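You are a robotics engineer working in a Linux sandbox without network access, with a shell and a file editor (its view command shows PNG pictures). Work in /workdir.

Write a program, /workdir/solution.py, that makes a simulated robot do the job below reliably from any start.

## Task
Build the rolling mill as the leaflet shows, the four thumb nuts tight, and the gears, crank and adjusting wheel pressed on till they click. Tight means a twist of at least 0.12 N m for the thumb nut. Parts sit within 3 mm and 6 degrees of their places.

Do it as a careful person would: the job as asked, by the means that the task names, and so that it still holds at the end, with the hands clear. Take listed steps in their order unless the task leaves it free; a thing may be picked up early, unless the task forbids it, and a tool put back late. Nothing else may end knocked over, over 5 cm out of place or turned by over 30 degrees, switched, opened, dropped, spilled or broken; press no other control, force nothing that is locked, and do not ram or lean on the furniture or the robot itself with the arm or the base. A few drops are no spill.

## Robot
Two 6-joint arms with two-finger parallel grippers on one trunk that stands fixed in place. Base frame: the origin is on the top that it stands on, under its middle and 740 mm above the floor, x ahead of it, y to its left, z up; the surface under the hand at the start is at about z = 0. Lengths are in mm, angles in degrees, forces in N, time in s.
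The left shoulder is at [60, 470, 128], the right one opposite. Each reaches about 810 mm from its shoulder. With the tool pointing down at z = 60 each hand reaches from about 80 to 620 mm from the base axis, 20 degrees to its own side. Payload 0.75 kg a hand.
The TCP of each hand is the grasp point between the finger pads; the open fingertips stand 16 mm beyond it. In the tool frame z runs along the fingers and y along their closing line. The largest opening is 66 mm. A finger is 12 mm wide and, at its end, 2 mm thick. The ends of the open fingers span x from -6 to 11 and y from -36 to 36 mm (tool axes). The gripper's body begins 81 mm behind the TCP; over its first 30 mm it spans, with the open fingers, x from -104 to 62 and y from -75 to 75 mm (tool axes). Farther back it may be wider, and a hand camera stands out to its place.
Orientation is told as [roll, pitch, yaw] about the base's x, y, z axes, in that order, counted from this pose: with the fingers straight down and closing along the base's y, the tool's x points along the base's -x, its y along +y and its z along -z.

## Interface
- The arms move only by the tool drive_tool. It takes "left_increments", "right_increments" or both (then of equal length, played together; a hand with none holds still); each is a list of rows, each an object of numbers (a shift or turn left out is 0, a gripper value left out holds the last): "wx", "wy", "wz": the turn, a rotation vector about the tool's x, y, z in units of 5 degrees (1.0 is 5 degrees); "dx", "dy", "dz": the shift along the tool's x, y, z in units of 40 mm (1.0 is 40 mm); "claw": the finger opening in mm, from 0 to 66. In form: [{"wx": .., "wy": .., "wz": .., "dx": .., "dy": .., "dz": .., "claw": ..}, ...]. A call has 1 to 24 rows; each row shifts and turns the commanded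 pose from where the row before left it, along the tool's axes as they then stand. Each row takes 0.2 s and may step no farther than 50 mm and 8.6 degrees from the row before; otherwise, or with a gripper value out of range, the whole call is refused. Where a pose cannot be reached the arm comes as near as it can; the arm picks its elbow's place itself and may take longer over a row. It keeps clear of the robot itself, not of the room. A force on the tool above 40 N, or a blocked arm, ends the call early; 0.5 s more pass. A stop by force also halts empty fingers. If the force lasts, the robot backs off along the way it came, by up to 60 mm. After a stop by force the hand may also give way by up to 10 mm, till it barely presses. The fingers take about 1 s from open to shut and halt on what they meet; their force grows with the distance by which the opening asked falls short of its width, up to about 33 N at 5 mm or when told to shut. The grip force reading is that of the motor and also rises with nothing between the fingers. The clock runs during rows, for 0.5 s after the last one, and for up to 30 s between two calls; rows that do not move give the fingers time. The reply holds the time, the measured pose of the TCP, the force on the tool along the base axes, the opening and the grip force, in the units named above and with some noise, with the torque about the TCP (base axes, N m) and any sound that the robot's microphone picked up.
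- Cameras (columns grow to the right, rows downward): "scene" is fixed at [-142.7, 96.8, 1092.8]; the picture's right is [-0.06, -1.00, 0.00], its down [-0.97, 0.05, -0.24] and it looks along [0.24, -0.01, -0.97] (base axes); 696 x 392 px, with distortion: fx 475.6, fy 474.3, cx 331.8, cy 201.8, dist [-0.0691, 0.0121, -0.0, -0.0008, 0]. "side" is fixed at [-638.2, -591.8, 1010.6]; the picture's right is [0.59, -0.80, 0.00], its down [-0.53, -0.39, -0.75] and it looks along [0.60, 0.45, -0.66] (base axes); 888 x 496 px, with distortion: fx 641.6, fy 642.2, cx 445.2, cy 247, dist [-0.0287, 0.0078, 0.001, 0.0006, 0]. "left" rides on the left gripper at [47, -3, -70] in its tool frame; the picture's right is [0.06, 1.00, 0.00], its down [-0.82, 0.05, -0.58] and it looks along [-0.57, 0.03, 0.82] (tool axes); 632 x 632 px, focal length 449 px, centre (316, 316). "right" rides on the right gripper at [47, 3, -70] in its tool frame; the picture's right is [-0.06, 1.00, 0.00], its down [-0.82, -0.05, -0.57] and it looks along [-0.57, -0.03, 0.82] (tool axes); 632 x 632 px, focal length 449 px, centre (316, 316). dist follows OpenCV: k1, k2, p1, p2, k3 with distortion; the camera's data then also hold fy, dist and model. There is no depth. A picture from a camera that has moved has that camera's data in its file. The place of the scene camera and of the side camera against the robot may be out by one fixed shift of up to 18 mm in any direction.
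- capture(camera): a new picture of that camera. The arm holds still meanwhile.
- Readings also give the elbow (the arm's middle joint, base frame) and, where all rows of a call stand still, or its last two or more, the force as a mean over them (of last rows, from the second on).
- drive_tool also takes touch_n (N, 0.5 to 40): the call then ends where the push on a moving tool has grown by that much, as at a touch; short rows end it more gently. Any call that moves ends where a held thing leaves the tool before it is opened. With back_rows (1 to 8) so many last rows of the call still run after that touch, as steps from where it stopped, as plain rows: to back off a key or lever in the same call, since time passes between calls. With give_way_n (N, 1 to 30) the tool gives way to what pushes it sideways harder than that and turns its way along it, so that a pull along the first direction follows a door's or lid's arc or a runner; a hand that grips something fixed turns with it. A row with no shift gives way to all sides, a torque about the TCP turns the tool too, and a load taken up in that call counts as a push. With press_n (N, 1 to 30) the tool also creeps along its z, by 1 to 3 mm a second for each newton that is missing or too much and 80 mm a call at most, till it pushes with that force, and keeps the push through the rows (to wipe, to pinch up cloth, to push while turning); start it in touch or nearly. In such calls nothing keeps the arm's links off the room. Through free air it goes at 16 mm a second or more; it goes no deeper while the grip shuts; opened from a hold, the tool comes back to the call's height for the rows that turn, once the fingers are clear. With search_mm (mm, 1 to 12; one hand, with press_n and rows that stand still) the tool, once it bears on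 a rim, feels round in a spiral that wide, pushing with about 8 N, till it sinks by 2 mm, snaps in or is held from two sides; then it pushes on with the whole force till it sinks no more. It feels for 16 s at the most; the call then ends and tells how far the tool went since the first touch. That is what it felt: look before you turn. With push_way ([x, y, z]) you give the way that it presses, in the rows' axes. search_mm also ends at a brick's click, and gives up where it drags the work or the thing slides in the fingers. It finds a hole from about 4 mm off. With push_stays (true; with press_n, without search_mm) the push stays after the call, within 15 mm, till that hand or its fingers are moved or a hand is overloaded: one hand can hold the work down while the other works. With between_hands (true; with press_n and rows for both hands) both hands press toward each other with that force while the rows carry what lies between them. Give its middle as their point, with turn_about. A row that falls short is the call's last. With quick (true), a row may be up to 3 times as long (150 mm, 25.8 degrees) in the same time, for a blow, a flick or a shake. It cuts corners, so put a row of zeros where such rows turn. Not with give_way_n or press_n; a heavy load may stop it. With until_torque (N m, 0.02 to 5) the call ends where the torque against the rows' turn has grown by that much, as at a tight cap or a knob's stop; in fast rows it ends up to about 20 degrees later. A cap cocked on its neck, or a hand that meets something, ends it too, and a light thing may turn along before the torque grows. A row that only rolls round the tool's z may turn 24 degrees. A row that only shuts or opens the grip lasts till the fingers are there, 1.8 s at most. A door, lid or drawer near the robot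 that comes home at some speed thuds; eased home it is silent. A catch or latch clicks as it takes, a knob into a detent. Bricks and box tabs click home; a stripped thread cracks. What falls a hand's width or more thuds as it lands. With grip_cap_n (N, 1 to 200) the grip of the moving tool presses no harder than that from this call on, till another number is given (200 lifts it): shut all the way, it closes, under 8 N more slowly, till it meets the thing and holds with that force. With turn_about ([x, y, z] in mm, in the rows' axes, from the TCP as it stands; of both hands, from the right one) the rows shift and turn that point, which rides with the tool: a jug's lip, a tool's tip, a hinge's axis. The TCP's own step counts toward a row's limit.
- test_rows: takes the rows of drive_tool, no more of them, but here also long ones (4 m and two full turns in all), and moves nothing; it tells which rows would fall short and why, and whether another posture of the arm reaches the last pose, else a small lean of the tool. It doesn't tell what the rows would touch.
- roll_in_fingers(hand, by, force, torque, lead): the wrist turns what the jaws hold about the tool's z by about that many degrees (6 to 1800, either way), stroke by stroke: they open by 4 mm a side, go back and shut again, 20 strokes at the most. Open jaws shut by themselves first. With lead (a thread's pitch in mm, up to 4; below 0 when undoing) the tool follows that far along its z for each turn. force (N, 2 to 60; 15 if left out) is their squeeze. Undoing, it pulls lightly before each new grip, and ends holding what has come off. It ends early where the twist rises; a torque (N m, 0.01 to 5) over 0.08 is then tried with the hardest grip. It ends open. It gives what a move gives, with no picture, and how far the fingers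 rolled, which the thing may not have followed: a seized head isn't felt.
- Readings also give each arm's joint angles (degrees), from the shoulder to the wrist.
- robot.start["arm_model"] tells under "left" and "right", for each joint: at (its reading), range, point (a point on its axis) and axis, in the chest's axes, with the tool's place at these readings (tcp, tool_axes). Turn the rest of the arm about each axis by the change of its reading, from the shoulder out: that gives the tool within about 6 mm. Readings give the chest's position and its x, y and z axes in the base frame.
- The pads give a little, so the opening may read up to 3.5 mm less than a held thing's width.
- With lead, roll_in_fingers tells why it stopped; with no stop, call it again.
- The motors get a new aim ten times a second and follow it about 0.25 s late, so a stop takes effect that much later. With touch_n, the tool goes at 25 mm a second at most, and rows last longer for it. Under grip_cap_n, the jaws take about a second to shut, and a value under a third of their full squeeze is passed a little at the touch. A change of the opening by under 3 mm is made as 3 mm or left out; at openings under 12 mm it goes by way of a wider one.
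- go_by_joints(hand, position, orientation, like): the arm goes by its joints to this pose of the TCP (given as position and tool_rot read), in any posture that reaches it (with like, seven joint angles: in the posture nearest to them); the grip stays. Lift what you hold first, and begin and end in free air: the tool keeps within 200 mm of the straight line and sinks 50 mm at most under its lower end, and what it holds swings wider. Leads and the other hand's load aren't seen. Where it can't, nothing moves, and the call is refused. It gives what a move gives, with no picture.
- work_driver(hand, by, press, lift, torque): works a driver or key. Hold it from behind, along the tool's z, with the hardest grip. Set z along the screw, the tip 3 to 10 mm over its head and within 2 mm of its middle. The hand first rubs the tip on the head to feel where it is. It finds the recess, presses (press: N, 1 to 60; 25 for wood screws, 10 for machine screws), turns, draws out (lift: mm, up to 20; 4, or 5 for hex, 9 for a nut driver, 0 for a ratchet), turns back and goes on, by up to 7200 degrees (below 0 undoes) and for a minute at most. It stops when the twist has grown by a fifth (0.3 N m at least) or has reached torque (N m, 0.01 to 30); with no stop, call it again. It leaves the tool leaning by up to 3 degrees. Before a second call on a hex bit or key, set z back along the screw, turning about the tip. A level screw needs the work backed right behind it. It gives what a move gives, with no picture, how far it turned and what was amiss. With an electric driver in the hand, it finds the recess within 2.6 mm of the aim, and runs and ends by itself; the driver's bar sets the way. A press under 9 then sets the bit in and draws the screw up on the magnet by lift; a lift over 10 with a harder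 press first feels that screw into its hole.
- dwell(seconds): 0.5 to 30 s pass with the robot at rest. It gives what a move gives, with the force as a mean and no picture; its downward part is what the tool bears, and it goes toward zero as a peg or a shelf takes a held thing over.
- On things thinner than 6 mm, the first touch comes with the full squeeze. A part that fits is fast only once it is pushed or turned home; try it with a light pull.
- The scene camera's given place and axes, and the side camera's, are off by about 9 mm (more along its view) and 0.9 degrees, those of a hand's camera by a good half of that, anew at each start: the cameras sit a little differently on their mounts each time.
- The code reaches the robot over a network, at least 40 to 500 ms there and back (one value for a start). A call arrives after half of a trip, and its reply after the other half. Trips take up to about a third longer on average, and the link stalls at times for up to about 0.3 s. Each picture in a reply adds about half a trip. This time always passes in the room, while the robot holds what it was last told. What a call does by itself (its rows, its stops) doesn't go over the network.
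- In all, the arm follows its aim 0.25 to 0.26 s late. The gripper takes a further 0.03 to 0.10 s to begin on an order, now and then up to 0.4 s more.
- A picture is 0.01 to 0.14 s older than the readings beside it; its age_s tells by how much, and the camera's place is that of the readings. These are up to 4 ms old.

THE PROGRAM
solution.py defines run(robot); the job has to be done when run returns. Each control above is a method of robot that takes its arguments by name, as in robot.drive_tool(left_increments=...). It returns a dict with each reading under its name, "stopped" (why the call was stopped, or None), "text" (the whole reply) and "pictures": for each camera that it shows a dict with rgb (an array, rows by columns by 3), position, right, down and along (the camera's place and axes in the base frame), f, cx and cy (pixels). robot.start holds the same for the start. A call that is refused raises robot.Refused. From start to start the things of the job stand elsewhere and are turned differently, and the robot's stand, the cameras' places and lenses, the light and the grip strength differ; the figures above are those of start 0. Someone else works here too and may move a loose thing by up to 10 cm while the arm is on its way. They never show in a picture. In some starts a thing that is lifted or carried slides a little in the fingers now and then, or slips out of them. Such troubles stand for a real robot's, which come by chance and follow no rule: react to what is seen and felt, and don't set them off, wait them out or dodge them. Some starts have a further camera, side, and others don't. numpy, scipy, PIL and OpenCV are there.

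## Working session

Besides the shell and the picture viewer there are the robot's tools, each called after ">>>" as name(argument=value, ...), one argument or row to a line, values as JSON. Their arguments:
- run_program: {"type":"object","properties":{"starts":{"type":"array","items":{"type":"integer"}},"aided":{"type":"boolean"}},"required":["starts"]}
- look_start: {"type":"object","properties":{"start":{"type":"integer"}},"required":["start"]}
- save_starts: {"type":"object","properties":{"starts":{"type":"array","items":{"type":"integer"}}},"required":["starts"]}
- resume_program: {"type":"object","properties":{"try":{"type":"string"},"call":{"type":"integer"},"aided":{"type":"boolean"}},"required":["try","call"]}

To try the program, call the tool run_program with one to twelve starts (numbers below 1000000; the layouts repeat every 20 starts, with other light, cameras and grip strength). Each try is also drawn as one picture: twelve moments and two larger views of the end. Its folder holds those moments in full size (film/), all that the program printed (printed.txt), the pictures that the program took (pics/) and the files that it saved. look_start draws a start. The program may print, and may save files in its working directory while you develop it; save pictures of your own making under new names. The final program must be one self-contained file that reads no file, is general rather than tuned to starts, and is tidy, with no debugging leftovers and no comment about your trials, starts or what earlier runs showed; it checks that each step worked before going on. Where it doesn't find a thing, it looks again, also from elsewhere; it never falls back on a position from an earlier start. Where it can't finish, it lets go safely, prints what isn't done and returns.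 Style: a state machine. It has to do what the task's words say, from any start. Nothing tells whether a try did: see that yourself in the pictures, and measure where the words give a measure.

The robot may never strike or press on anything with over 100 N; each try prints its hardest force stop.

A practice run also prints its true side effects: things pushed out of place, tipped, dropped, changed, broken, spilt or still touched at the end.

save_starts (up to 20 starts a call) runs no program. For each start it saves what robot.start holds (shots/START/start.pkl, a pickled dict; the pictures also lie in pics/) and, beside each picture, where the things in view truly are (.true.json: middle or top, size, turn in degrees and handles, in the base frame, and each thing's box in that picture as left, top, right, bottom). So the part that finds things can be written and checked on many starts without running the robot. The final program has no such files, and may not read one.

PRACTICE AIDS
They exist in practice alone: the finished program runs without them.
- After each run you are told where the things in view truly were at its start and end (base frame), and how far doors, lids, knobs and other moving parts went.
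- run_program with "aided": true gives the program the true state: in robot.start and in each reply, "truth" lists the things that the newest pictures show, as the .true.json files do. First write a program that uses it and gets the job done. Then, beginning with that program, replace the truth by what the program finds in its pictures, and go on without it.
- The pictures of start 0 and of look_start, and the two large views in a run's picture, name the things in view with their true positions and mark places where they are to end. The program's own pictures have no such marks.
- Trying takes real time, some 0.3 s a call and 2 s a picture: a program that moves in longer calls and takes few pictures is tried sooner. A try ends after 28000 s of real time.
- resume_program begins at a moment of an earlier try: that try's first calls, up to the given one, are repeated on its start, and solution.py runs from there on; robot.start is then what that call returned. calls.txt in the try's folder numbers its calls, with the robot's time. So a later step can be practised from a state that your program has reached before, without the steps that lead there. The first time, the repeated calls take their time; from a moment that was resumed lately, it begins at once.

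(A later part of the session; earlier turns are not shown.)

View /tmp/m1.png

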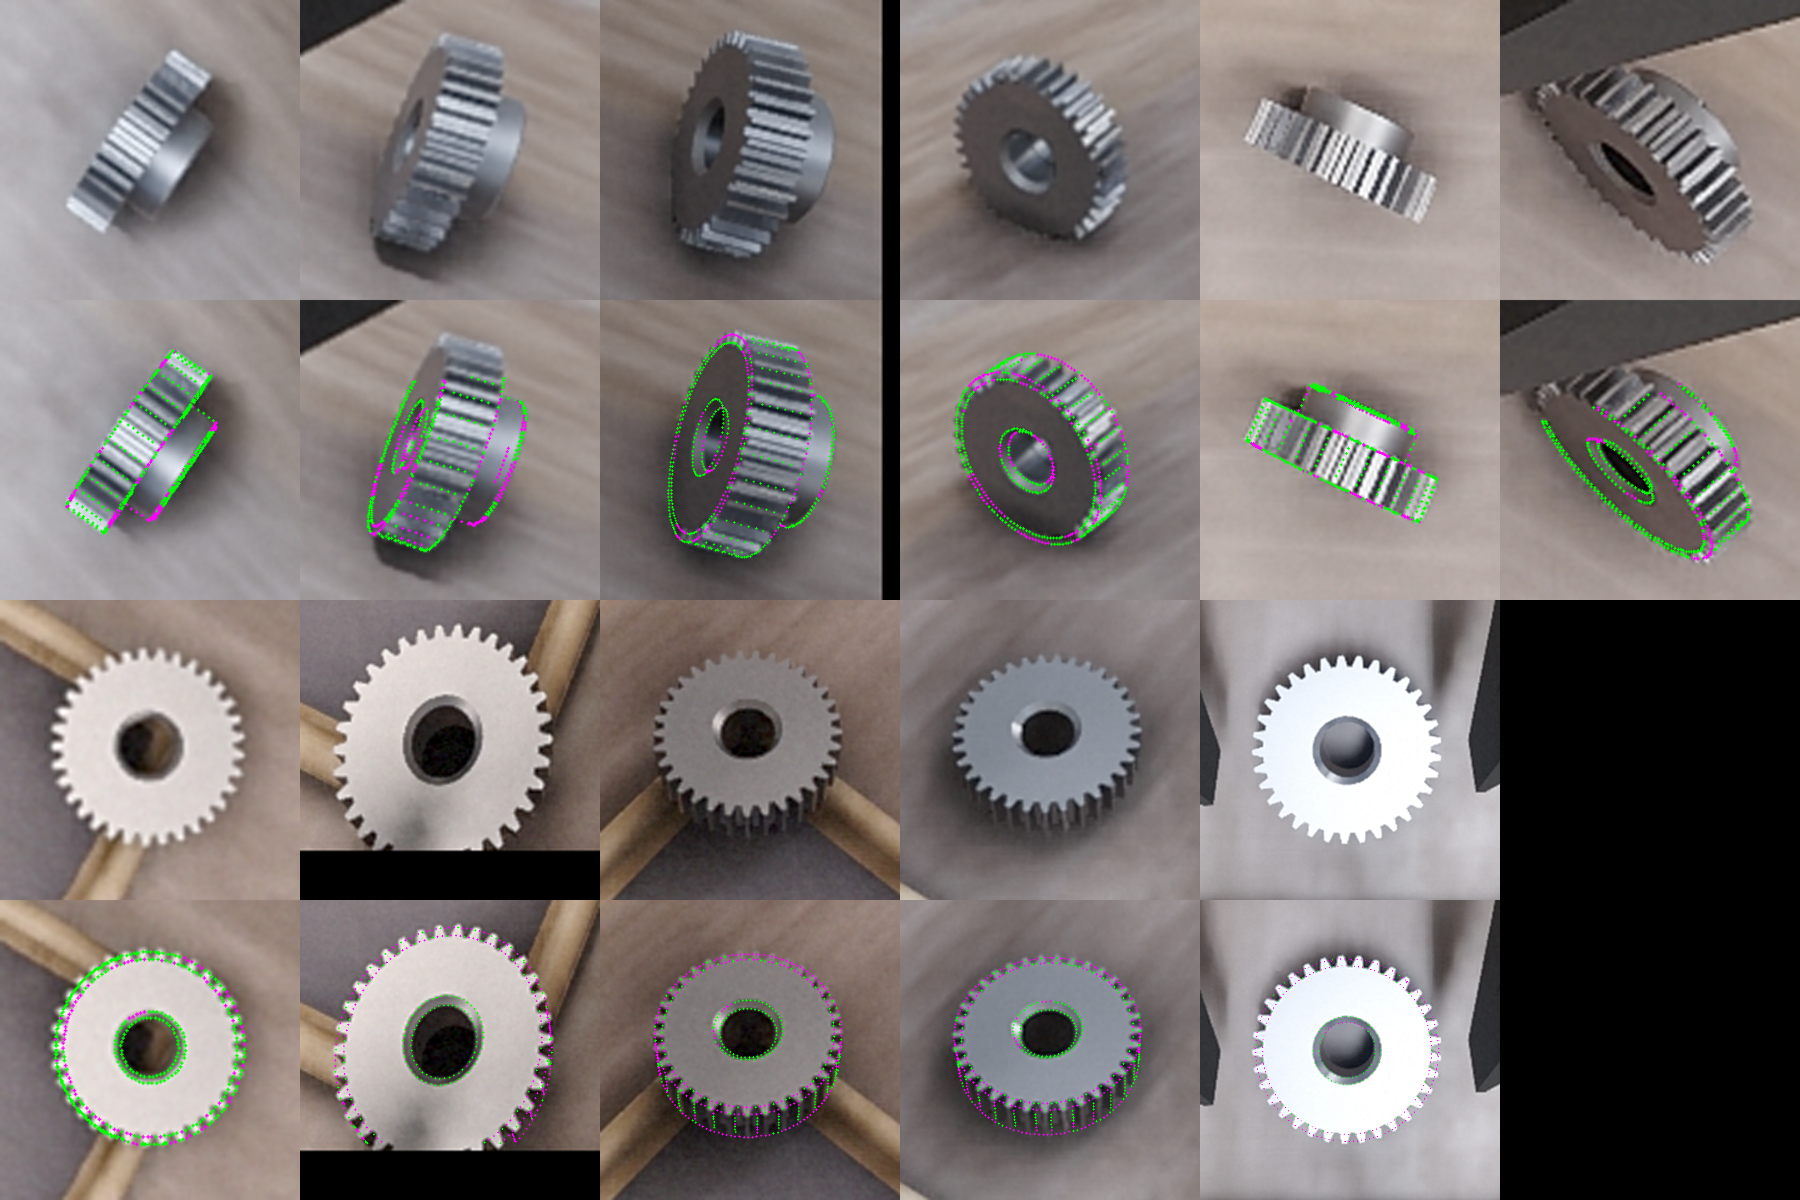

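```bash
cd /workdir && ls src dev && wc -l src/* && cat dev/ed.py && cat src/30_parts*
```

```text
dev:
armplot.py
base.py
build.py
dplot.py
ed.py
feeds.py
geo0.py
geo1.py
hooks.py
inserts.py
kin.py
landings.py
lib0.py
lib1.py
mock.py
mont.py
offline.py
raw.py
replay.py
sagfit.py
sfm.py
show.py
slides.py
t_flip.py
t_groove.py
t_nut.py
t_pairs.py
t_plan.py
t_stray.py
t_yaw.py
tight.py
votes.py
x_cfg.py
x_collect.py
x_drop.py
x_drop2.py
x_fric.py
x_lay.py
x_lim.py
x_mix.py
x_nut.py
x_play.py
x_run.py
x_screw.py
x_skip.py
x_survey.py
zoom.py

src:
00_head.py
10_geometry.py
20_shape.py
30_parts.py
40_view.py
45_fallen.py
50_belief.py
55_joints.py
60_hand.py
70_bench.py
80_steps.py
90_machine.py
    19 src/00_head.py
    90 src/10_geometry.py
   149 src/20_shape.py
   214 src/30_parts.py
   239 src/40_view.py
   111 src/45_fallen.py
    86 src/50_belief.py
    74 src/55_joints.py
   289 src/60_hand.py
   322 src/70_bench.py
   131 src/80_steps.py
   556 src/90_machine.py
  2280 total
def sub(f,a,b):
    import glob
    f=glob.glob('/workdir/src/'+f+'*')[0] if f[:2].isdigit() else '/workdir/'+f
    s=open(f).read(); assert s.count(a)==1,(f,s.count(a),a); open(f,'w').write(s.replace(a,b))
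# ---------------------------------------------------------------- the mill's parts and their surroundings
# Upright parts have their origin under their middle, rollers in the middle of the barrel.
# The frame's x runs along the rollers to the drive side; its nameplate faces -y.

POSTS = list(itertools.product((-40, 40), (-22, 22)))
POST_TOP = 145.2
LOWER_AXIS, UPPER_AXIS = 69.5, 102.55
YOKE_TOP = 136.0
NUT_SEAT = 137.0
TRAY_FLOOR = 6.0
HUB_WIDTH, GEAR_FACE = 21.1, 8.0
NUT_OVER = shift(z=14) @ turn(Y, 180)


def frame_shape(posts):
    shape = Shape(2.0)
    shape.box((-61.8, -54.8, 0), (61.8, 54.8, 10), rounding=1.3)
    shape.box((-51.3, -33.1, 6), (51.3, 33.1, 50), rounding=3.4, foot=0)
    shape.loop([(x, -33.2, z) for x, z in ((-35.2, 17.8), (35.2, 17.8), (35.2, 43.3), (-35.2, 43.3))])
    for x, y in itertools.product((-48, 48), (-44, 44)):
        shape.loop([(x + 6.26 * np.sin(a), y + 6.26 * np.cos(a), 17) for a in np.arange(6) * np.pi / 3])
        shape.rod(2, (x, y, 10), 7, 5.6, rims=(0, 0), weight=0)
    for x, y in posts:
        shape.rod(2, (x, y, 50), 82, 4, rims=(0, 0))
        shape.rod(2, (x, y, 132), POST_TOP - 132.7, 4, rims=(0, 0), weight=0.5)
        shape.ring(2, (x, y, POST_TOP), 3, weight=1.5)
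    return shape


def block_shape(height, notch_below, notch_above):
    shape = Shape()
    half, end, notch = 8.9, 29.85, 7.4
    shape.solid((-9, -notch - 1, notch * notch_below), (9, notch + 1, height - notch * notch_above))
    for side in (-1, 1):
        shape.solid((-9, min(side * notch, side * 30), 0), (9, max(side * notch, side * 30), height))
        shape.bore((0, side * 22, height - 1), 4.4, 1, 1.5)
        shape.bore((0, side * 22, 1), 4.4, -1, 1.5)
        for y in (-end, end):
            shape.line((side * half, y, 0), (side * half, y, height))
    for z, notched, arc, weight in ((0, notch_below, (0, 180), 0.6), (height, notch_above, (180, 360), 1.0)):
        for first, last in ((-end, -notch), (notch, end)) if notched else ((-end, end),):
            shape.loop([(-half, first, z), (half, first, z), (half, last, z), (-half, last, z)], weight=weight)
        for x in (-half, half) if notched else ():
            shape.ring(0, (x, 0, z), notch, arc)
    return shape


def roller_shape(tip):
    shape = Shape()
    shape.rod(0, (-29.5, 0, 0), 59, 15.9)
    shape.rod(0, (-52, 0, 0), 22.5, 7, rims=(1, 0))
    shape.rod(0, (29.5, 0, 0), 21.5, 7, rims=(0, 1))
    shape.rod(0, (51, 0, 0), tip - 51, 5, rims=(0, 1))
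    return shape


def groove_shape():
    shape = Shape()
    for x in (1.1, 7.1, 13.5, 16, 21.2, 24.5):
        shape.ring(0, (x, 0, 0), 15.9, (15, 165))
    return shape


def stub_shape():
    shape = Shape()
    shape.rod(0, (67, 0, 0), 14.5, 5, rims=(0, 1))
    return shape


def yoke_shape():
    shape = Shape()
    quarter = [(48.9, 29.9), (31.1, 29.9), (31.1, 14.9)]
    half = quarter + [(-x, y) for x, y in reversed(quarter)]
    corners = half + [(-x, -y) for x, y in half]
    shape.loop([(x, y, 0) for x, y in corners], weight=0.6)
    shape.loop([(x, y, 11.7) for x, y in corners])
    for x, y in corners:
        shape.line((x, y, 0), (x, y, 11.7))
    for x, y in POSTS:
        shape.bore((x, y, 10.8), 4.4, 1, 1.5)
        shape.bore((x, y, 1), 4.4, -1, 1.5)
    shape.solid((-32, -15, 0), (32, 15, 11.7))
    shape.solid((-49, -30, 0), (-31, 30, 11.7))
    shape.solid((31, -30, 0), (49, 30, 11.7))
    shape.rod(2, (0, 0, 11.7), 8.3, 10.3, rims=(0.5, 1))
    shape.rod(2, (0, 0, 20), 11.3, 4, rims=(0, 0))
    shape.ring(2, (0, 0, 32), 3.3)
    return shape


def nut_shape():
    shape = Shape(1.0)
    shape.rod(2, (0, 0, 0), 12.8, 10.45, rims=(0.5, 0.7))
    shape.ring(2, (0, 0, 14), 9.45)
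    shape.bore((0, 0, 12.7), 4.3, 1, 2)
    shape.ring(2, (0, 0, 0), 9.45, outward=-Z)
    shape.bore((0, 0, 1.3), 4.3, -1, 2)
    return shape


def add_hub(shape, foot, chamfer, bright):
    shape.rod(2, (0, 0, foot), 13.5 - foot, HUB_WIDTH / 2, rims=(0.5, 0.7))
    shape.ring(2, (0, 0, 14), 10, weight=0.7)
    shape.ring(2, (0, 0, 14), 5.2 + chamfer, weight=0.7)
    shape.ring(2, (0, 0, 14 - chamfer), 5.2, outward=Z, bright=bright, weight=1.2)


def gear_shape():
    shape = Shape(1.0)
    shape.rod(2, (0, 0, 0), GEAR_FACE, 16.6, rims=(0, 0), weight=0)
    shape.ring(2, (0, 0, GEAR_FACE), 15.6, weight=0.6)
    add_hub(shape, GEAR_FACE, 0.5, -1)
    return shape


def tumbled_gear_shape():
    """A gear as it looks from the side or from below.  Its teeth are so fine that a line along them always meets one."""
    shape = Shape(1.0)
    shape.rod(2, (0, 0, 0), GEAR_FACE, 16.9, rims=(0.2, 0.2))
    for way in (turn(Z, angle)[:3, 0] for angle in range(0, 360, 13)):
        shape.line(16.9 * way + Z, 16.9 * way + (GEAR_FACE - 1) * Z, outward=way, weight=0.7)
    shape.ring(2, (0, 0, 0), 15.6, outward=-Z, weight=0.25)
    shape.ring(2, (0, 0, 0), 6.3, outward=-Z, weight=1.5)
    shape.bore((0, 0, 1.1), 5.2, -1, 1.2)
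    add_hub(shape, GEAR_FACE, 0.5, -1)
    return shape


def crank_shape():
    shape = Shape(1.2)
    add_hub(shape, 0, 1.2, 0)
    shape.ring(2, (0, 0, 0.2), 5.5, outward=-Z, weight=1.2)
    shape.box((7, -6.9, 0), (54.7, 6.9, 6.6), rounding=1.0)
    shape.rod(2, (46.8, 0, 9), 40, 7.8, rims=(0, 0))
    shape.ring(2, (46.8, 0, 53.7), 5.5, weight=0.5)
    return shape


def wheel_shape():
    shape = Shape(1.2)
    shape.rod(2, (0, 0, 0), 13, 10, rims=(0, 0), weight=0)
    shape.rod(2, (0, 0, 13), 10, 21.85, rims=(0.7, 1))
    shape.ring(2, (0, 0, 25.3), 20, weight=0.4)
    shape.ring(2, (0, 0, 0), 10, outward=-Z)
    shape.bore((0, 0, 0.3), 4.7, -1, 1.2)
    for angle in range(0, 360, 18):
        tick = apply(turn(Z, angle), np.array([(14, -0.45, 25.5), (18.3, -0.45, 25.5), (18.3, 0.45, 25.5), (14, 0.45, 25.5)]))
        shape.line(*tick[:2], outward=Z, bright=1)
        shape.line(*tick[2:], outward=Z, bright=1)
    return shape


def tray_shape(left, right, near, far):
    shape, rim = Shape(3.0), 6
    for x in (left, right - rim):
        shape.box((x, near, 0), (x + rim, far, 13), foot=0.3)
    for y in (near, far - rim):
        shape.box((left, y, 0), (right, y + rim, 13), foot=0.3)
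    return shape


def fixtures():
    """The robot's mast and arm bases, and the room that is left to the leaflet and the walls."""
    mast, bases, room = Shape(), Shape(), Shape()
    mast.rods += [(2, np.array([5.0, 0, 0]), 55, 55), (2, np.array([0.0, 0, 55]), 70, 42)]
    mast.rods += [(2, np.array([-0.25 * (z - 125), 0, z]), 50, 34) for z in range(125, 500, 50)]
    for y in (-470, 470):
        bases.rods += [(2, np.array([60.0, y, 0]), 25, 100), (2, np.array([60.0, y, 25]), 140, 85)]
    for z in range(0, 250, 25):
        room.solid((330 + 0.42 * z, -230, z), (480, 300, z + 25))
    room.solid((-200, 575, 0), (700, 700, 900))
    room.solid((580, -700, 0), (700, 700, 900))
    return mast, bases, room


@dataclasses.dataclass(eq=False)
class Kind:
    """A sort of part: its looks, the turn after which they repeat, its weight, how high its origin rests, the
    score that a fit of it needs, and the tilt beyond which it is the same as at a smaller one."""
    name: str
    shape: Shape
    colour: str
    period: float
    weight: float = 0.0
    rest: float = 0.0
    least: float = 0.55
    steepest: float = 181


MAST, ARM_BASES, ROOM = fixtures()
PLINTH = Kind("frame", frame_shape([]), "green", 360)
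FRAME = Kind("frame", frame_shape(POSTS), "green", 360)
BEARING = Kind("bottom bearing", block_shape(20, False, True), "copper", 180, 1.4)
SPACER = Kind("spacer bearing", block_shape(33, True, True), "brass", 180, 2.2, steepest=110)
PRESSURE = Kind("pressure block", block_shape(21, True, False), "grey", 180, 1.4)
PLAIN = Kind("plain roller", roller_shape(81.5), "grey", 360, 4.2, rest=16, least=0.45, steepest=35)
GROOVED = Kind("grooved roller", roller_shape(64.7), "grey", 360, 4.0, rest=16, least=0.45, steepest=35)
YOKE = Kind("yoke", yoke_shape(), "green", 180, 3.0)
NUT = Kind("thumb nut", nut_shape(), "brass", 0, 0.3, steepest=110)
GEAR = Kind("gear", gear_shape(), "grey", 0, 0.5, least=0.5)
CRANK = Kind("crank", crank_shape(), "red", 360, 0.6)
WHEEL = Kind("adjusting wheel", wheel_shape(), "black", 18, 0.4, least=0.47)
GUISES = {GEAR: dataclasses.replace(GEAR, shape=tumbled_gear_shape())}  # kinds that look different when fallen over
TOKENS = {GROOVED: (groove_shape(), 0.07), PLAIN: (stub_shape(), 0.3)}  # what tells the rollers apart, and the score it needs

COLOURS = {
    # bounds on the hue, the saturation, and the brightness against the picture's median
    "green": ((95, 180), (0.09, 9), (0, 9)),
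    "red": ((-35, 35), (0.12, 9), (0, 9)),
    "copper": ((20, 62), (0.12, 9), (0, 9)),
    "brass": ((54, 100), (0.15, 9), (0, 9)),
    "grey": ((-181, 181), (0, 0.2), (0.3, 9)),
    "black": ((-181, 181), (0, 0.3), (0, 1.2)),
}
```

```bash
cd /workdir && cat src/45_fallen* && cat src/90_machine*
```

```text
# ---------------------------------------------------------------- finding a part that lies anyhow

LEANS = [turn(Y, angle) for angle in range(0, 181, 45)] + [turn(X, 90), turn(X, -90)]
ATTITUDES = [turn(Z, angle) @ lean for lean in LEANS for angle in range(0, 360, 10)]
FLIPS = [turn(Y, 90), turn(Y, 180), turn(Y, -90), turn(Z, 180)]
PATCH = np.array([(0, 0, 10)] + [(7 * np.cos(angle), 7 * np.sin(angle), 10) for angle in range(6)])
TUMBLED_DOUBT = spread(8, 8, 8, 15, 15, 15)
BETWEEN_VIEWS = spread(1.5, 1.5, 1.5, 1, 1, 1)


def distinct(kind, ranked, most, crowd):
    """The first few of some poses that differ from each other, and no more than `crowd` at one place."""
    poses, middles = [], np.zeros((0, 3))
    for pose in ranked:
        middle = apply(pose, kind.shape.middle)
        gaps = np.linalg.norm(middles - middle, axis=1)
        turns = (pose[:3, :3].T @ poses[index][:3, :3] for index in np.flatnonzero(gaps < 6))
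        if np.sum(gaps < 15) < crowd and all(t[2, 2] < 0.94 or (kind.period >= 180 and abs(t[0, 0]) < 0.94) for t in turns):
            poses, middles = poses + [pose], np.vstack([middles, middle])
            if len(poses) == most:
                break
    return poses


def ledges(view, spot, reach):
    """Points round a spot, on the bench and on top of things, where a part could have come to rest."""
    def grid(low, high, level):
        return np.array([(x, y, level) for x in np.arange(low[0], high[0], 3) for y in np.arange(low[1], high[1], 3)])

    points = [grid(spot - reach, spot + reach, TRAY_FLOOR)]
    for shape, pose in view.standing:
        points += [apply(pose, grid(low - 9, high + 9, high[2])) for low, high in shape.boxes]
    points = np.vstack(points)
    return points[(size((points - spot)[:, :2]) < reach) & (ROOM.distance(points) > 6)]


def rummage(view, kind, spot, reach, most):
    """Rough poses of a part that may lie in any attitude near a spot; always some where it lies flat on either face."""
    shape, points = kind.shape, ledges(view, spot, reach)
    points = points[view.coloured(kind.colour, points[:, None] + PATCH)]
    points = points[~view.hidden(points + 10 * Z)]
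    rests = [shape.grounded(attitude) for attitude in ATTITUDES if tilt_of(attitude) < kind.steepest]
    tiles, scores = np.round((points - spot)[:, :2] / 100), np.zeros((len(rests), len(points)))
    for tile in np.unique(tiles, axis=0):
        here = np.all(tiles == tile, axis=1)
        middle = points[here].mean(axis=0)
        steps = points[here] - middle
        for row, rest in zip(scores, rests):
            pose = shift(*middle) @ rest
            edges = shape.outline(view.eye(pose))
            row[here] = view.scan(shape, pose, edges, np.hstack([steps @ pose[:3, :3], 0 * steps]), 70) * len(edges[2]) ** 0.3
    poses, tilts = [], np.array([[tilt_of(rest)] for rest in rests])
    for chosen, count, crowd in ((True, most, 5), (tilts < 1, most // 12, 1), (tilts > 179, most // 12, 1)):
        order = np.unravel_index(np.argsort(-scores * chosen, axis=None)[:6000 * np.any(chosen)], scores.shape)
        poses += distinct(kind, (shift(*points[column]) @ rests[row] for row, column in zip(*order)), count, crowd)
    return poses


def possible(view, kind, pose):
    """Whether a part could lie so: of its colour, not sunk into anything, and on the bench or on another thing."""
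    def gap(points):
        return min(shape.distance(apply(inverse(other) @ pose, points)).min() for shape, other in view.standing)

    core, height = kind.shape.core, kind.shape.lowest(pose)
    return (tilt_of(pose) < kind.steepest and height > -7 and view.coloured(kind.colour, apply(pose, core))
            and gap(core) > -2 and ROOM.distance(apply(pose, core)).mean() > 6
            and (height < TRAY_FLOOR + 10 or gap(kind.shape.table[::4, :3]) < 6))


def flipped(kind, pose, twists=()):
    """A pose's quarter and half turns about the part's middle, and small twists of it."""
    middle = shift(*kind.shape.middle)
    return [pose @ middle @ change @ inverse(middle) for change in FLIPS + [from_twist(twist) for twist in twists]]


def refine(view, kind, poses):
    """Fits begun from rough poses, and then again and again from turns of the best ones; the best first."""
    fits = []
    for twists in np.split(DRAWS[:32] * [1.5, 1.5, 1.5, 14, 14, 14], 4):
        tried = (view.fit(kind.shape, pose, TUMBLED_DOUBT, blurs=(4, 3, 2.5, 2, 1.5, 1, 1, 0.8)) for pose in poses)
        fits += [fit for fit in tried if fit.seen > 60 and possible(view, kind, fit.pose)]
        fits.sort(key=lambda fit: -fit.merit)
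        poses = [other for pose in distinct(kind, [fit.pose for fit in fits], 5, 2) for other in flipped(kind, pose, twists)]
    return fits


def agree(views, kind, pose):
    """The fits that several views make of one pose, each held to what the others have told."""
    doubt, fits = 0.4 * TUMBLED_DOUBT, {}
    for view in views * 2:
        fit = view.locate(kind.shape, pose, doubt)
        if fit.seen > 60:
            fits[view], pose = fit, fit.pose
            doubt = np.linalg.inv(np.linalg.inv(doubt) + fit.information) + BETWEEN_VIEWS
    sound = sum(possible(view, kind, fit.pose) for view, fit in fits.items()) > max(len(fits) / 2, 1)
    return list(fits.values()) if sound and any(view.tells(kind, fit.pose) for view, fit in fits.items()) else []


def tidied(kind, pose):
    """A fitted pose without a roller's meaningless roll, and without a tilt that is only the fit's error."""
    level = shift(*pose[:3, 3]) @ turn(Z, heading(pose))
    if kind in (PLAIN, GROOVED):
        return level @ turn(Y, -np.degrees(np.arcsin(pose[2, 0])))
    return level if tilt_of(pose) < 5 else pose


def pointed(kind, pose, last):
    """A pose of a part whose two ends look alike, taken to point as the part last did."""
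    if kind is NUT and pose[:3, 2] @ last[:3, 2] < 0:
        return pose @ NUT_OVER
    return pose @ turn(Z, 180) if kind.period == 180 and pose[:3, 0] @ last[:3, 0] < 0 else pose
# ---------------------------------------------------------------- the state machine

HELD_DOUBT = spread(1.5, 0.4, 1.5, 1.5, 3.0, 1.5)
SEATED_DOUBT = spread(0.5, 0.5, 1.5, 0.7, 0.7, 0.7)
LEEWAY = {"lay": (2.5, 2.5), "screw": (2.5, 2.5), "press": (2.5, 4.5), "rest": (9, 3)}  # across and along the seat's axis
FULL_ROLL = 160
BINDING, TIGHT = 0.16, 0.24  # N m; a reading of the twist includes up to 0.1 of the wrist's friction
HARDEST_PUSH = 34.0
PATIENCE = 8
# A push in the seat's axes, and the axis to rock about, if any.
WRIGGLES = (((0, 0, -2), None), ((0, 0, -4), None), ((-2, 0, -4), None), ((0, 0, -4), Y), ((0, 0, -4), X),
            ((2, 0, -4), None), ((0, 2, -4), None), ((0, -2, -4), None), ((-1, 0, -6), Y), ((-1, 0, -6), X))


def repeats(pose, earlier):
    return sum(gap < 8 and angle < 20 for gap, angle in (apart(pose, other) for other in earlier))


class Assembly:
    """Takes the leaflet's steps in order.  Each state is a method that returns the next one.

    survey > choose > reach > grasp > carry > align > insert > gauge > release > check > choose ... > finish
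    A nut goes from gauge by screw, rounds of stroke, lift and regrip, and tighten to release.
    A push fit goes by press, a gear by shift_grip before that, and one that sticks by wriggle.
    A part that has fallen over goes from grasp, and a nut that is upside down from gauge and
    turn_over, by set_upright and put_down back to search.
    A setback in any state leads to recover, from there back into the step, to put_down or to
    search, and to give_up if a step has too many.
    """

    def __init__(self, robot):
        self.robot, self.bench, self.steps = robot, Bench(robot), leaflet()
        self.hand = self.bench.hands["left"]
        self.part = self.grip = self.seat = self.origin = None
        self.setbacks, self.rounds, self.tried, self.foiled = 0, 0, [], []
        self.surveyed = self.bound = self.fast = False

    def run(self, state):
        while state is not None:
            try:
                state = state()
            except (Setback, self.robot.Refused) as setback:
                print(f"Setback in {state.__name__}: {setback}")
                self.setbacks += 1
                state = self.recover if self.setbacks <= PATIENCE else self.give_up

    # -------- planning

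    @property
    def step(self):
        return self.steps[0]

    def use(self, hand):
        if hand is not self.hand:
            self.bench.park(self.hand)
        self.hand = hand

    def awkwardness(self, hand, poses, width, but=None, roll=0):
        """How crowded some poses of a hand are, how nearly they straighten elbow and wrist, and how far they twist the wrist."""
        cost = sum(self.bench.crowding(hand, pose, hand.hull(width), but) for pose in poses)
        if np.isinf(cost):
            return cost
        postures = np.array([hand.posture(pose) for pose in poses])
        cost += np.sum(np.maximum([36, 45] - np.abs(postures[:, [2, 4]]), 0) ** 2 / [10, 40])
        return cost + np.sum((postures[0, [3, 5]] - [0, hand.joints.sign * roll]) ** 2) / 1600

    def sweep(self, hand):
        """The ends of the longest range over which a hand's wrist may roll at the step's seat."""
        rolls = np.arange(-FULL_ROLL, FULL_ROLL + 1, 20)
        angles = hand.joints.solve(self.bench.frame.pose @ self.step.seat @ DOWNWARD @ shift(z=-FINGERTIP), False)
        if angles is None:
            raise Setback(f"a post is out of the {hand.side} arm's reach")
        postures = [np.r_[(angles - hand.joints.local)[:5], hand.joints.sign * roll] for roll in rolls]
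        gaps = self.bench.clearances(hand, postures, BODY)[:, 1:].min(axis=1)
        clear = gaps >= min(6, np.median(gaps))
        runs = [rolls[list(run)] for free, run in itertools.groupby(range(len(rolls)), clear.__getitem__) if free]
        return max(runs, key=len)[[0, -1]]

    def best_seat(self, hand, grip):
        """Of the step's equal seats, the one that suits a grip best, and its awkwardness."""
        step, options = self.step, []
        roll = self.sweep(hand)[0] + 15 if step.manner == "screw" else 0
        for seat in (step.seat @ spin for spin in alike(step.kind)):
            poses = [self.bench.frame.pose @ seat @ shift(z=height) @ grip for height in (step.early, step.reach + 8)]
            options.append((self.awkwardness(hand, poses, HOLDS[step.kind].width + 8, self.part, roll), seat))
        return min(options, key=lambda option: option[0])

    def risk(self, hand, part, grip):
        """How far the open fingers would run into things beside a fallen part, and how often this grip has been tried."""
        tool, hull = part.pose @ grip.pose, hand.hull(min(grip.width + 8, 66))
        postures = [hand.posture(shift(*height * rise(tool)) @ tool) for height in (0, 5, 12, 24, 40, 55, 70)]
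        if any(posture is None for posture in postures):
            return np.inf
        gaps = np.minimum(self.bench.clearances(hand, postures, hull).min(axis=0),
                          self.bench.clearances(hand, postures[-3:], hand.hull(66)).max(axis=0))
        gaps[1] += TRAY_FLOOR + 1 - min(part.kind.shape.lowest(part.pose), TRAY_FLOOR)
        return 60 * np.sum(np.maximum(1.5 - gaps, 0) ** 2) + 400 * repeats(tool, self.tried)

    def picks(self, pose, fallen, seat_costs):
        """The grips on the step's part as it lies, each with what it costs to bring the part where it is to go."""
        kind, detour = self.step.kind, min(cost for cost, _ in seat_costs) + 250 + 500 * len(self.tried)
        if not fallen or tilt_of(pose) < 22:
            for spin, (cost, upright) in itertools.product(alike(kind), seat_costs):
                yield cost, Grip(spin @ upright, HOLDS[kind].width)
        for grip in righting_grips(kind, pose) if fallen else ():
            yield detour + best_rest(kind, grip.pose)[0], grip

    def best_pick(self, hand):
        """The loose part of the step's kind that suits a hand best, and the grip on it; None if it reaches none."""
        loose = self.bench.loose(self.step.kind)
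        seat_costs = [(self.best_seat(hand, upright)[0], upright) for upright in HOLDS[self.step.kind].grips()]
        for parts in ([part for part in loose if part.parent is self.bench.frame or part.fallen and len(self.tried) < 6], loose):
            options = [(cost + self.awkwardness(hand, [part.pose @ grip.pose], grip.width + 14, part)
                        + (self.risk(hand, part, grip) if part.fallen else 400 * repeats(part.pose @ grip.pose, self.foiled)),
                        part, grip)
                       for part in parts for cost, grip in self.picks(part.pose, part.fallen, seat_costs)]
            cost, *pick = min(options, key=lambda option: option[0], default=(np.inf,))
            if np.isfinite(cost):
                return pick
        return None

    # -------- where the part is

    @property
    def lift_way(self):
        """The way along which the part is approached and lifted."""
        return self.origin[:3, 2] if tilt_of(self.origin) > 60 and not self.grip.righting else rise(self.origin @ self.grip.pose)

    def before_grip(self, height):
        """The tool's pose so far short of its grip on the part."""
        return shift(*height * self.lift_way) @ self.part.pose @ self.grip.pose

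    def before_seat(self, height):
        """The tool's pose that holds the part so far short of its seat."""
        return self.bench.frame.pose @ self.seat @ shift(z=height) @ inverse(self.part.local)

    def off_seat(self):
        """Where the part is, in its seat's axes."""
        return to_twist(inverse(self.bench.frame.pose @ self.seat) @ self.part.pose)

    def before_nut(self, height):
        """The tool's pose, rolled back for a stroke, so far short of its grip on the nut on its thread."""
        return self.bench.frame.pose @ self.seat @ shift(z=max(self.off_seat()[2] - 3, 1) + height) @ self.grip.pose

    @property
    def way(self):
        return -(self.bench.frame.pose @ self.seat)[:3, 2]

    @property
    def guided(self):
        """Whether the part is on its posts or its shaft."""
        if self.seat is None or self.part not in self.bench.things:
            return False
        return size(self.off_seat()[:2]) < (20 if self.step.manner == "press" else 12) and self.off_seat()[2] < self.step.reach + 2

    @property
    def gripped(self):
        return -5 < self.hand.width - self.grip.width < 2.5

    @property
    def held_doubt(self):
        return carried(self.grip.pose) @ HELD_DOUBT @ carried(self.grip.pose).T

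    @property
    def askew(self):
        """Whether the part has swung round between the pads."""
        return apart(self.part.local @ self.grip.pose, np.eye(4))[1] > 6

    @property
    def fits_back(self):
        """Whether the held part came from the bench, and the hand has as much room to set it back as it had to take it."""
        then, now = (self.bench.crowding(self.hand, self.origin @ grip) for grip in (self.grip.pose, inverse(self.part.local)))
< truncated lines 284-336 >
...rate(self.hand)
        for spot in bench.lookouts():
            if not any(map(bench.missing, STOCK)):
                break
            self.use(bench.hands["left" if spot[1] > 0 else "right"])
            bench.look_for_strays(self.hand, spot, self.setbacks)
        bench.tumbled &= any(map(bench.missing, STOCK))
        return self.choose

    def choose(self):
        """Picks the part for the next step and the way to grip it."""
        self.part, self.seat, self.fast = None, None, False
        if not self.steps:
            return self.finish
        hand = self.bench.hands[self.step.side]
        pick = self.best_pick(hand)
        if pick is None and self.step.manner == "screw":
            self.steps.insert(0, handover("right" if hand.side == "left" else "left"))
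            return self.choose
        if pick is None:
            raise Setback(f"there is no {self.step.kind.name} within reach")
        self.use(hand)
        self.part, self.grip = pick
        self.origin = self.part.pose
        if self.part.fallen:
            self.tried.append(self.origin @ self.grip.pose)
        return self.reach if len(self.tried) <= PATIENCE + 2 else self.give_up

    def reach(self):
        """Brings the open fingers down round the part, looking again on the way."""
        bench, hand, part = self.bench, self.hand, self.part
        self.foiled.append(self.before_grip(0))
        bench.travel(hand, bench.roomiest(hand, [self.before_grip(height) for height in (70, 55, 44, 36)], 66), 66)
        part.fade(1.0, part.lying(spread(2, 2, 0, 0, 0, 3)))
        self.spot()
        hand.grip(min(self.grip.width + (9 if part.fallen else 14), 66))
        hand.glide(self.before_grip(30), step=8)
        hand.creep([self.before_grip(23)])
        self.spot()
        hand.creep([self.before_grip(height) for height in (16, 9, 4, 0 if part.parent is None else 1)])
        self.foiled.pop()
        return self.grasp

    def grasp(self):
        """Shuts the fingers on the part, lifts it, and sees how it lies in them."""
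        hand, part = self.hand, self.part
        hand.grip(0)
        if not self.gripped:
            raise self.lost("is not between the fingers")
        self.origin, hand.held, hand.heard = part.pose, part, ""
        part.attach(hand.tool, inverse(self.grip.pose), self.held_doubt)
        hand.glide(shift(*30 * self.lift_way) @ hand.tool.pose)
        hand.tool.fade(0.7, 0.5 * SLACK_DOUBT)
        self.feel(self.bench.view(hand))
        return self.set_upright if self.grip.righting else self.carry

    def set_upright(self):
        """Finds a free place where the held part can be set down as near to upright as may be, and be taken again with ease."""
        hand, kind, grip = self.hand, self.part.kind, inverse(self.part.local)
        rest = best_rest(kind, grip)[1]
        lying = toppled(kind, rest)
        picks = self.picks(lying, True, [(0, upright) for upright in HOLDS[kind].grips()])
        sequels = sorted(picks, key=lambda pick: pick[0])[:10]

        def cost(place):
            again = min(later + self.awkwardness(hand, [raised(place @ lying @ other.pose, 20)], 66) for later, other in sequels)
            return again + self.awkwardness(hand, [raised(place @ rest @ grip, z) for z in (6, 42)], hand.width)

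        places = [shift(x, y * hand.joints.sign) @ turn(Z, angle) for x, y in CLEARINGS for angle in range(0, 360, 20)]
        self.origin, self.seat, self.part.fallen = min(places, key=cost) @ rest, None, True
        self.grip = Grip(grip, self.grip.width, True)
        return self.put_down

    # -------- states: building it in

    def carry(self):
        """Takes the part to just before its place."""
        bench, hand = self.bench, self.hand
        self.seat, self.rounds = self.best_seat(hand, inverse(self.part.local))[1], 0
        bench.travel(hand, bench.roomiest(hand, [self.before_seat(self.step.reach + spare) for spare in (28, 22, 16, 11, 6)]))
        return self.align

    def align(self):
        """Lines the part up as it advances to just before its guide."""
        hand, stroke = self.hand, self.step.stroke
        for tries_left in (3, 2, 1, 0):
            for gaps in ((78, 56, 36, 22, 16, 12), (9, 6, 3.5, 1.2)):
                self.watch()
                hand.creep([self.before_seat(stroke + gap) for gap in gaps if stroke + gap < self.off_seat()[2] - 1])
            if size(self.off_seat()[:2] / self.step.play) < 1 or not tries_left:
                return self.insert
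            hand.glide(self.before_seat(stroke + 20), step=8, learn=0)

    def insert(self):
        """Slides the part along its guide to its seat."""
        step = self.step
        self.hand.feed(self.before_seat(step.stroke - 6 if step.manner == "screw" else step.early), self.way, step.lag)
        return self.gauge

    def gauge(self):
        """Sees how far in the part has got."""
        step = self.step
        if step.manner == "press" and self.hand.clicked:
            return self.press
        self.watch()
        height = self.off_seat()[2]
        if step.manner == "screw":
            return self.turn_over if height < step.stroke - 3.5 else self.screw
        if step.manner == "press" and height < (5, 5, 8)[self.rounds]:
            return self.shift_grip if step.kind is GEAR else self.press
        if step.manner == "press" and self.rounds < 2:
            return self.wriggle
        if step.manner != "press" and height < step.early + np.clip(step.stroke / 4, 4, 8):
            return self.release
        self.hand.relax()
        raise Setback(f"the {step.kind.name} is held up on its way in")

    def turn_over(self):
        """Draws off a nut that passes over its thread, as it does when it is upside down."""
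        self.draw_off()
        self.part.attach(self.hand.tool, self.part.local @ NUT_OVER, self.held_doubt)
        return self.set_upright

    def wriggle(self):
        """Works on a part that sticks on its shaft, in one way after another, and keeps to a way while it slides."""
        self.rounds += 1
        for force, axis in WRIGGLES:
            height = np.inf
            while self.off_seat()[2] < height - 1:
                height = self.off_seat()[2]
                if self.hand.clicked or height < 3:
                    return self.gauge
                self.lean(force)
                if axis is not None:
                    self.rock(axis)
        self.lean((0, 0, 0))
        return self.gauge

    def shift_grip(self):
        """Moves the fingertips from a part's rim to its face, where they neither slip nor meet the blocks."""
        hand, part, height = self.hand, self.part, self.off_seat()[2]
        face, opening = FACES[part.kind]
        hand.relax()
        hand.grip(HOLDS[part.kind].width + 8)
        slid = (inverse(part.local) - self.grip.pose)[2, 3]
        part.local = part.local @ shift(z=HOLDS[part.kind].tip + slid - face)
        hand.glide(self.before_seat(height + 19), step=6, learn=0)
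        hand.creep([self.before_seat(height + gap) for gap in (14, 10, 6.5, 3.5)])
        hand.grip(opening)
        hand.feed(self.before_seat(0), self.way)
        return self.press

    def press(self):
        """Pushes harder and harder till the part clicks home, but not on once the mill gives way."""
        hand = self.hand
        for force in range(2, 40, 2):
            off = self.off_seat()
            if hand.clicked or -hand.felt @ self.way > HARDEST_PUSH or off[2] < -4.5 or size(off[:2]) > 9:
                break
            self.lean((0, 0, -force))
        hand.relax()
        self.fast = hand.clicked
        if self.fast:
            return self.release
        if self.part.kind is CRANK and self.gripped:
            self.watch()
            if abs(self.off_seat()[5]) < 3:
                return self.shift_grip
        raise Setback(f"the {self.part.kind.name} does not click")

    def screw(self):
        """Leaves the nut to its thread."""
        self.hand.bear(1.5 * self.way)
        self.part.attach(self.bench.frame, self.seat @ shift(z=self.step.stroke - 1), SEATED_DOUBT)
        self.hand.held = None
        return self.stroke

    def stroke(self):
        """Turns the nut till the wrist is at its end or the nut binds; slowly where it may."""
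        hand, self.rounds = self.hand, self.rounds + 1
        if self.rounds > 16:
            self.rounds = 0
            raise Setback("the thumb nut does not come tight")
        pace = 8 if self.off_seat()[2] < 2.4 else 24
        self.bound = "torque" in (hand.roll(self.sweep(hand)[1] - hand.rolled, pace, until_torque=BINDING) or "")
        return self.lift

    def lift(self):
        """Opens the fingers and takes them up off the nut."""
        hand = self.hand
        hand.grip(HOLDS[NUT].width + 12)
        hand.rest()
        hand.glide(raised(hand.tool.pose, 16), learn=0)
        hand.tool.fade(0.7, 0.5 * SLACK_DOUBT)
        return self.regrip

    def regrip(self):
        """Rolls the hand back above the nut, sees how far that has got, and takes it again."""
        bench, hand = self.bench, self.hand
        bench.travel(hand, self.before_nut(22), claw=HOLDS[NUT].width + 12)
        view = bench.view(hand)
        self.part.fade(1.0, spread(0.1, 0.1, 1.5, 0.1, 0.1, 0))
        bench.sight_mill(view, hand)
        if not bench.sight(view, hand, self.part, 9 * SEATED_DOUBT) or size(self.off_seat()[:2]) > 3:
            return self.check
        hand.creep([self.before_nut(height) for height in (15, 8, 3.5, 0)])
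        hand.grip(0)
        if not self.gripped:
            raise Setback("the thumb nut is not between the fingers")
        return self.tighten if self.bound else self.stroke

    def tighten(self):
        """Twists a nut that has bound as hard as the pads can, which they do only as they climb a ridge of it."""
        hand, proofs = self.hand, 0
        for _ in range(14):
            hand.roll(4.5, 2)
            proofs += hand.twist > TIGHT
            self.fast = proofs > 1 and self.off_seat()[2] < 3
            if self.fast:
                return self.release
        return self.stroke

    def release(self):
        """Lets go of the part, and backs the fingers off along its guide."""
        hand, part, step = self.hand, self.part, self.step
        height = self.off_seat()[2]
        if hand.held:
            if step.manner != "press":
                hand.relax()
            stays = step.manner in ("screw", "press") and not self.fast
            part.attach(self.bench.frame, self.seat @ shift(z=height * stays), SEATED_DOUBT)
        hand.held, part.fallen = None, False
        hand.grip(HOLDS[part.kind].width + 10)
        hand.glide(shift(*-max(step.reach + 8 - height, 20) * self.way) @ hand.tool.pose)
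        hand.tool.fade(0.7, 0.5 * SLACK_DOUBT)
        return self.check

    def check(self):
        """Sees that the part sits in its place; a click or a tight twist counts for more than a poor picture."""
        part, manner, seen, placed = self.part, self.step.manner, False, False
        self.hand.grip(66)
        for _ in self.bench.inspect(self.hand, part, 9 * SEATED_DOUBT):
            off, (across, along) = self.off_seat(), LEEWAY[manner]
            seen, placed = off[2] > -6, size(off[:2]) < across and abs(off[2]) < along
            if placed or manner != "lay":
                break
        if self.fast:
            if not placed:
                part.attach(self.bench.frame, self.seat, SEATED_DOUBT)
        elif not seen:
            raise self.lost("is not seen in its place")
        elif not placed or manner in ("screw", "press"):
            raise Setback(f"the {part.kind.name} is not home")
        part.built_in, self.setbacks, self.tried, self.foiled = manner != "rest", 0, [], []
        self.steps.pop(0)
        return self.choose

    def finish(self):
        self.bench.park(self.hand)
        print("The rolling mill is built.")

    # -------- states: setbacks

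    def recover(self):
        """Backs the hand off; then goes on with the part that it still holds, or sees where that has got to."""
        bench, hand, part = self.bench, self.hand, self.part
        hand.rest()
        if hand.held and self.guided:
            self.fast = self.step.manner == "press" and hand.clicked
            if self.fast or not self.gripped:
                return self.release
        if hand.held and not self.gripped:
            hand.held = None
            bench.forget(part)
        if hand.held is None and hand.width < 60:
            hand.grip(min(max(hand.width, 22) + 10, 66))
        if hand.held and self.guided:
            self.draw_off()
        elif hand.tool.pose[2, 3] < 220:
            with contextlib.suppress(Setback):
                hand.retreat(-25 * hand.tool.pose[:3, 2])
        if not self.surveyed:
            return self.survey
        unsure = bench.frame_moved
        if hand.held and self.setbacks % 3 and not (unsure or self.grip.righting or self.askew):
            return self.carry
        if hand.held:
            return self.put_down if self.fits_back else self.set_upright
        if unsure:
            bench.calibrate(hand)
        if self.guided and self.step.manner == "screw" and not self.fast:
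            return self.regrip
        return self.check if self.guided and (unsure or self.fast) else self.search

    def put_down(self):
        """Sets the held part on its new place, or back where it came from."""
        hand, part, up = self.hand, self.part, self.lift_way
        place = self.origin @ inverse(part.local)
        self.bench.travel(hand, shift(*36 * up) @ place)
        hand.creep([shift(*height * up) @ place for height in (24, 14)])
        hand.feed(shift(*-2 * up) @ place, -up)
        hand.relax()
        hand.grip(min(hand.width + 12, 66))
        hand.held = None
        part.attach(None, self.origin, RESTING_DOUBT)
        if part.fallen:
            self.bench.forget(part)
        hand.glide(shift(*40 * up) @ place)
        return self.search

    def give_up(self):
        """Lets go safely, takes the hand clear, and tells what is left to do."""
        hand = self.hand
        hand.rest()
        with contextlib.suppress(Setback, self.robot.Refused):
            if hand.held and self.gripped:
                if self.guided:
                    self.draw_off()
                if not self.fits_back:
                    self.set_upright()
                self.put_down()
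        with contextlib.suppress(Setback, self.robot.Refused):
            hand.grip(min(hand.width + 12, 66))
            hand.retreat(-25 * hand.tool.pose[:3, 2])
            self.bench.park(hand)
        left = [step.kind.name for step in self.steps if step.manner != "rest"]
        print("Not done: " + ", ".join(left) if left else "The rolling mill is built, but the arm is not parked.")


def run(robot):
    assembly = Assembly(robot)
    assembly.run(assembly.survey)
```

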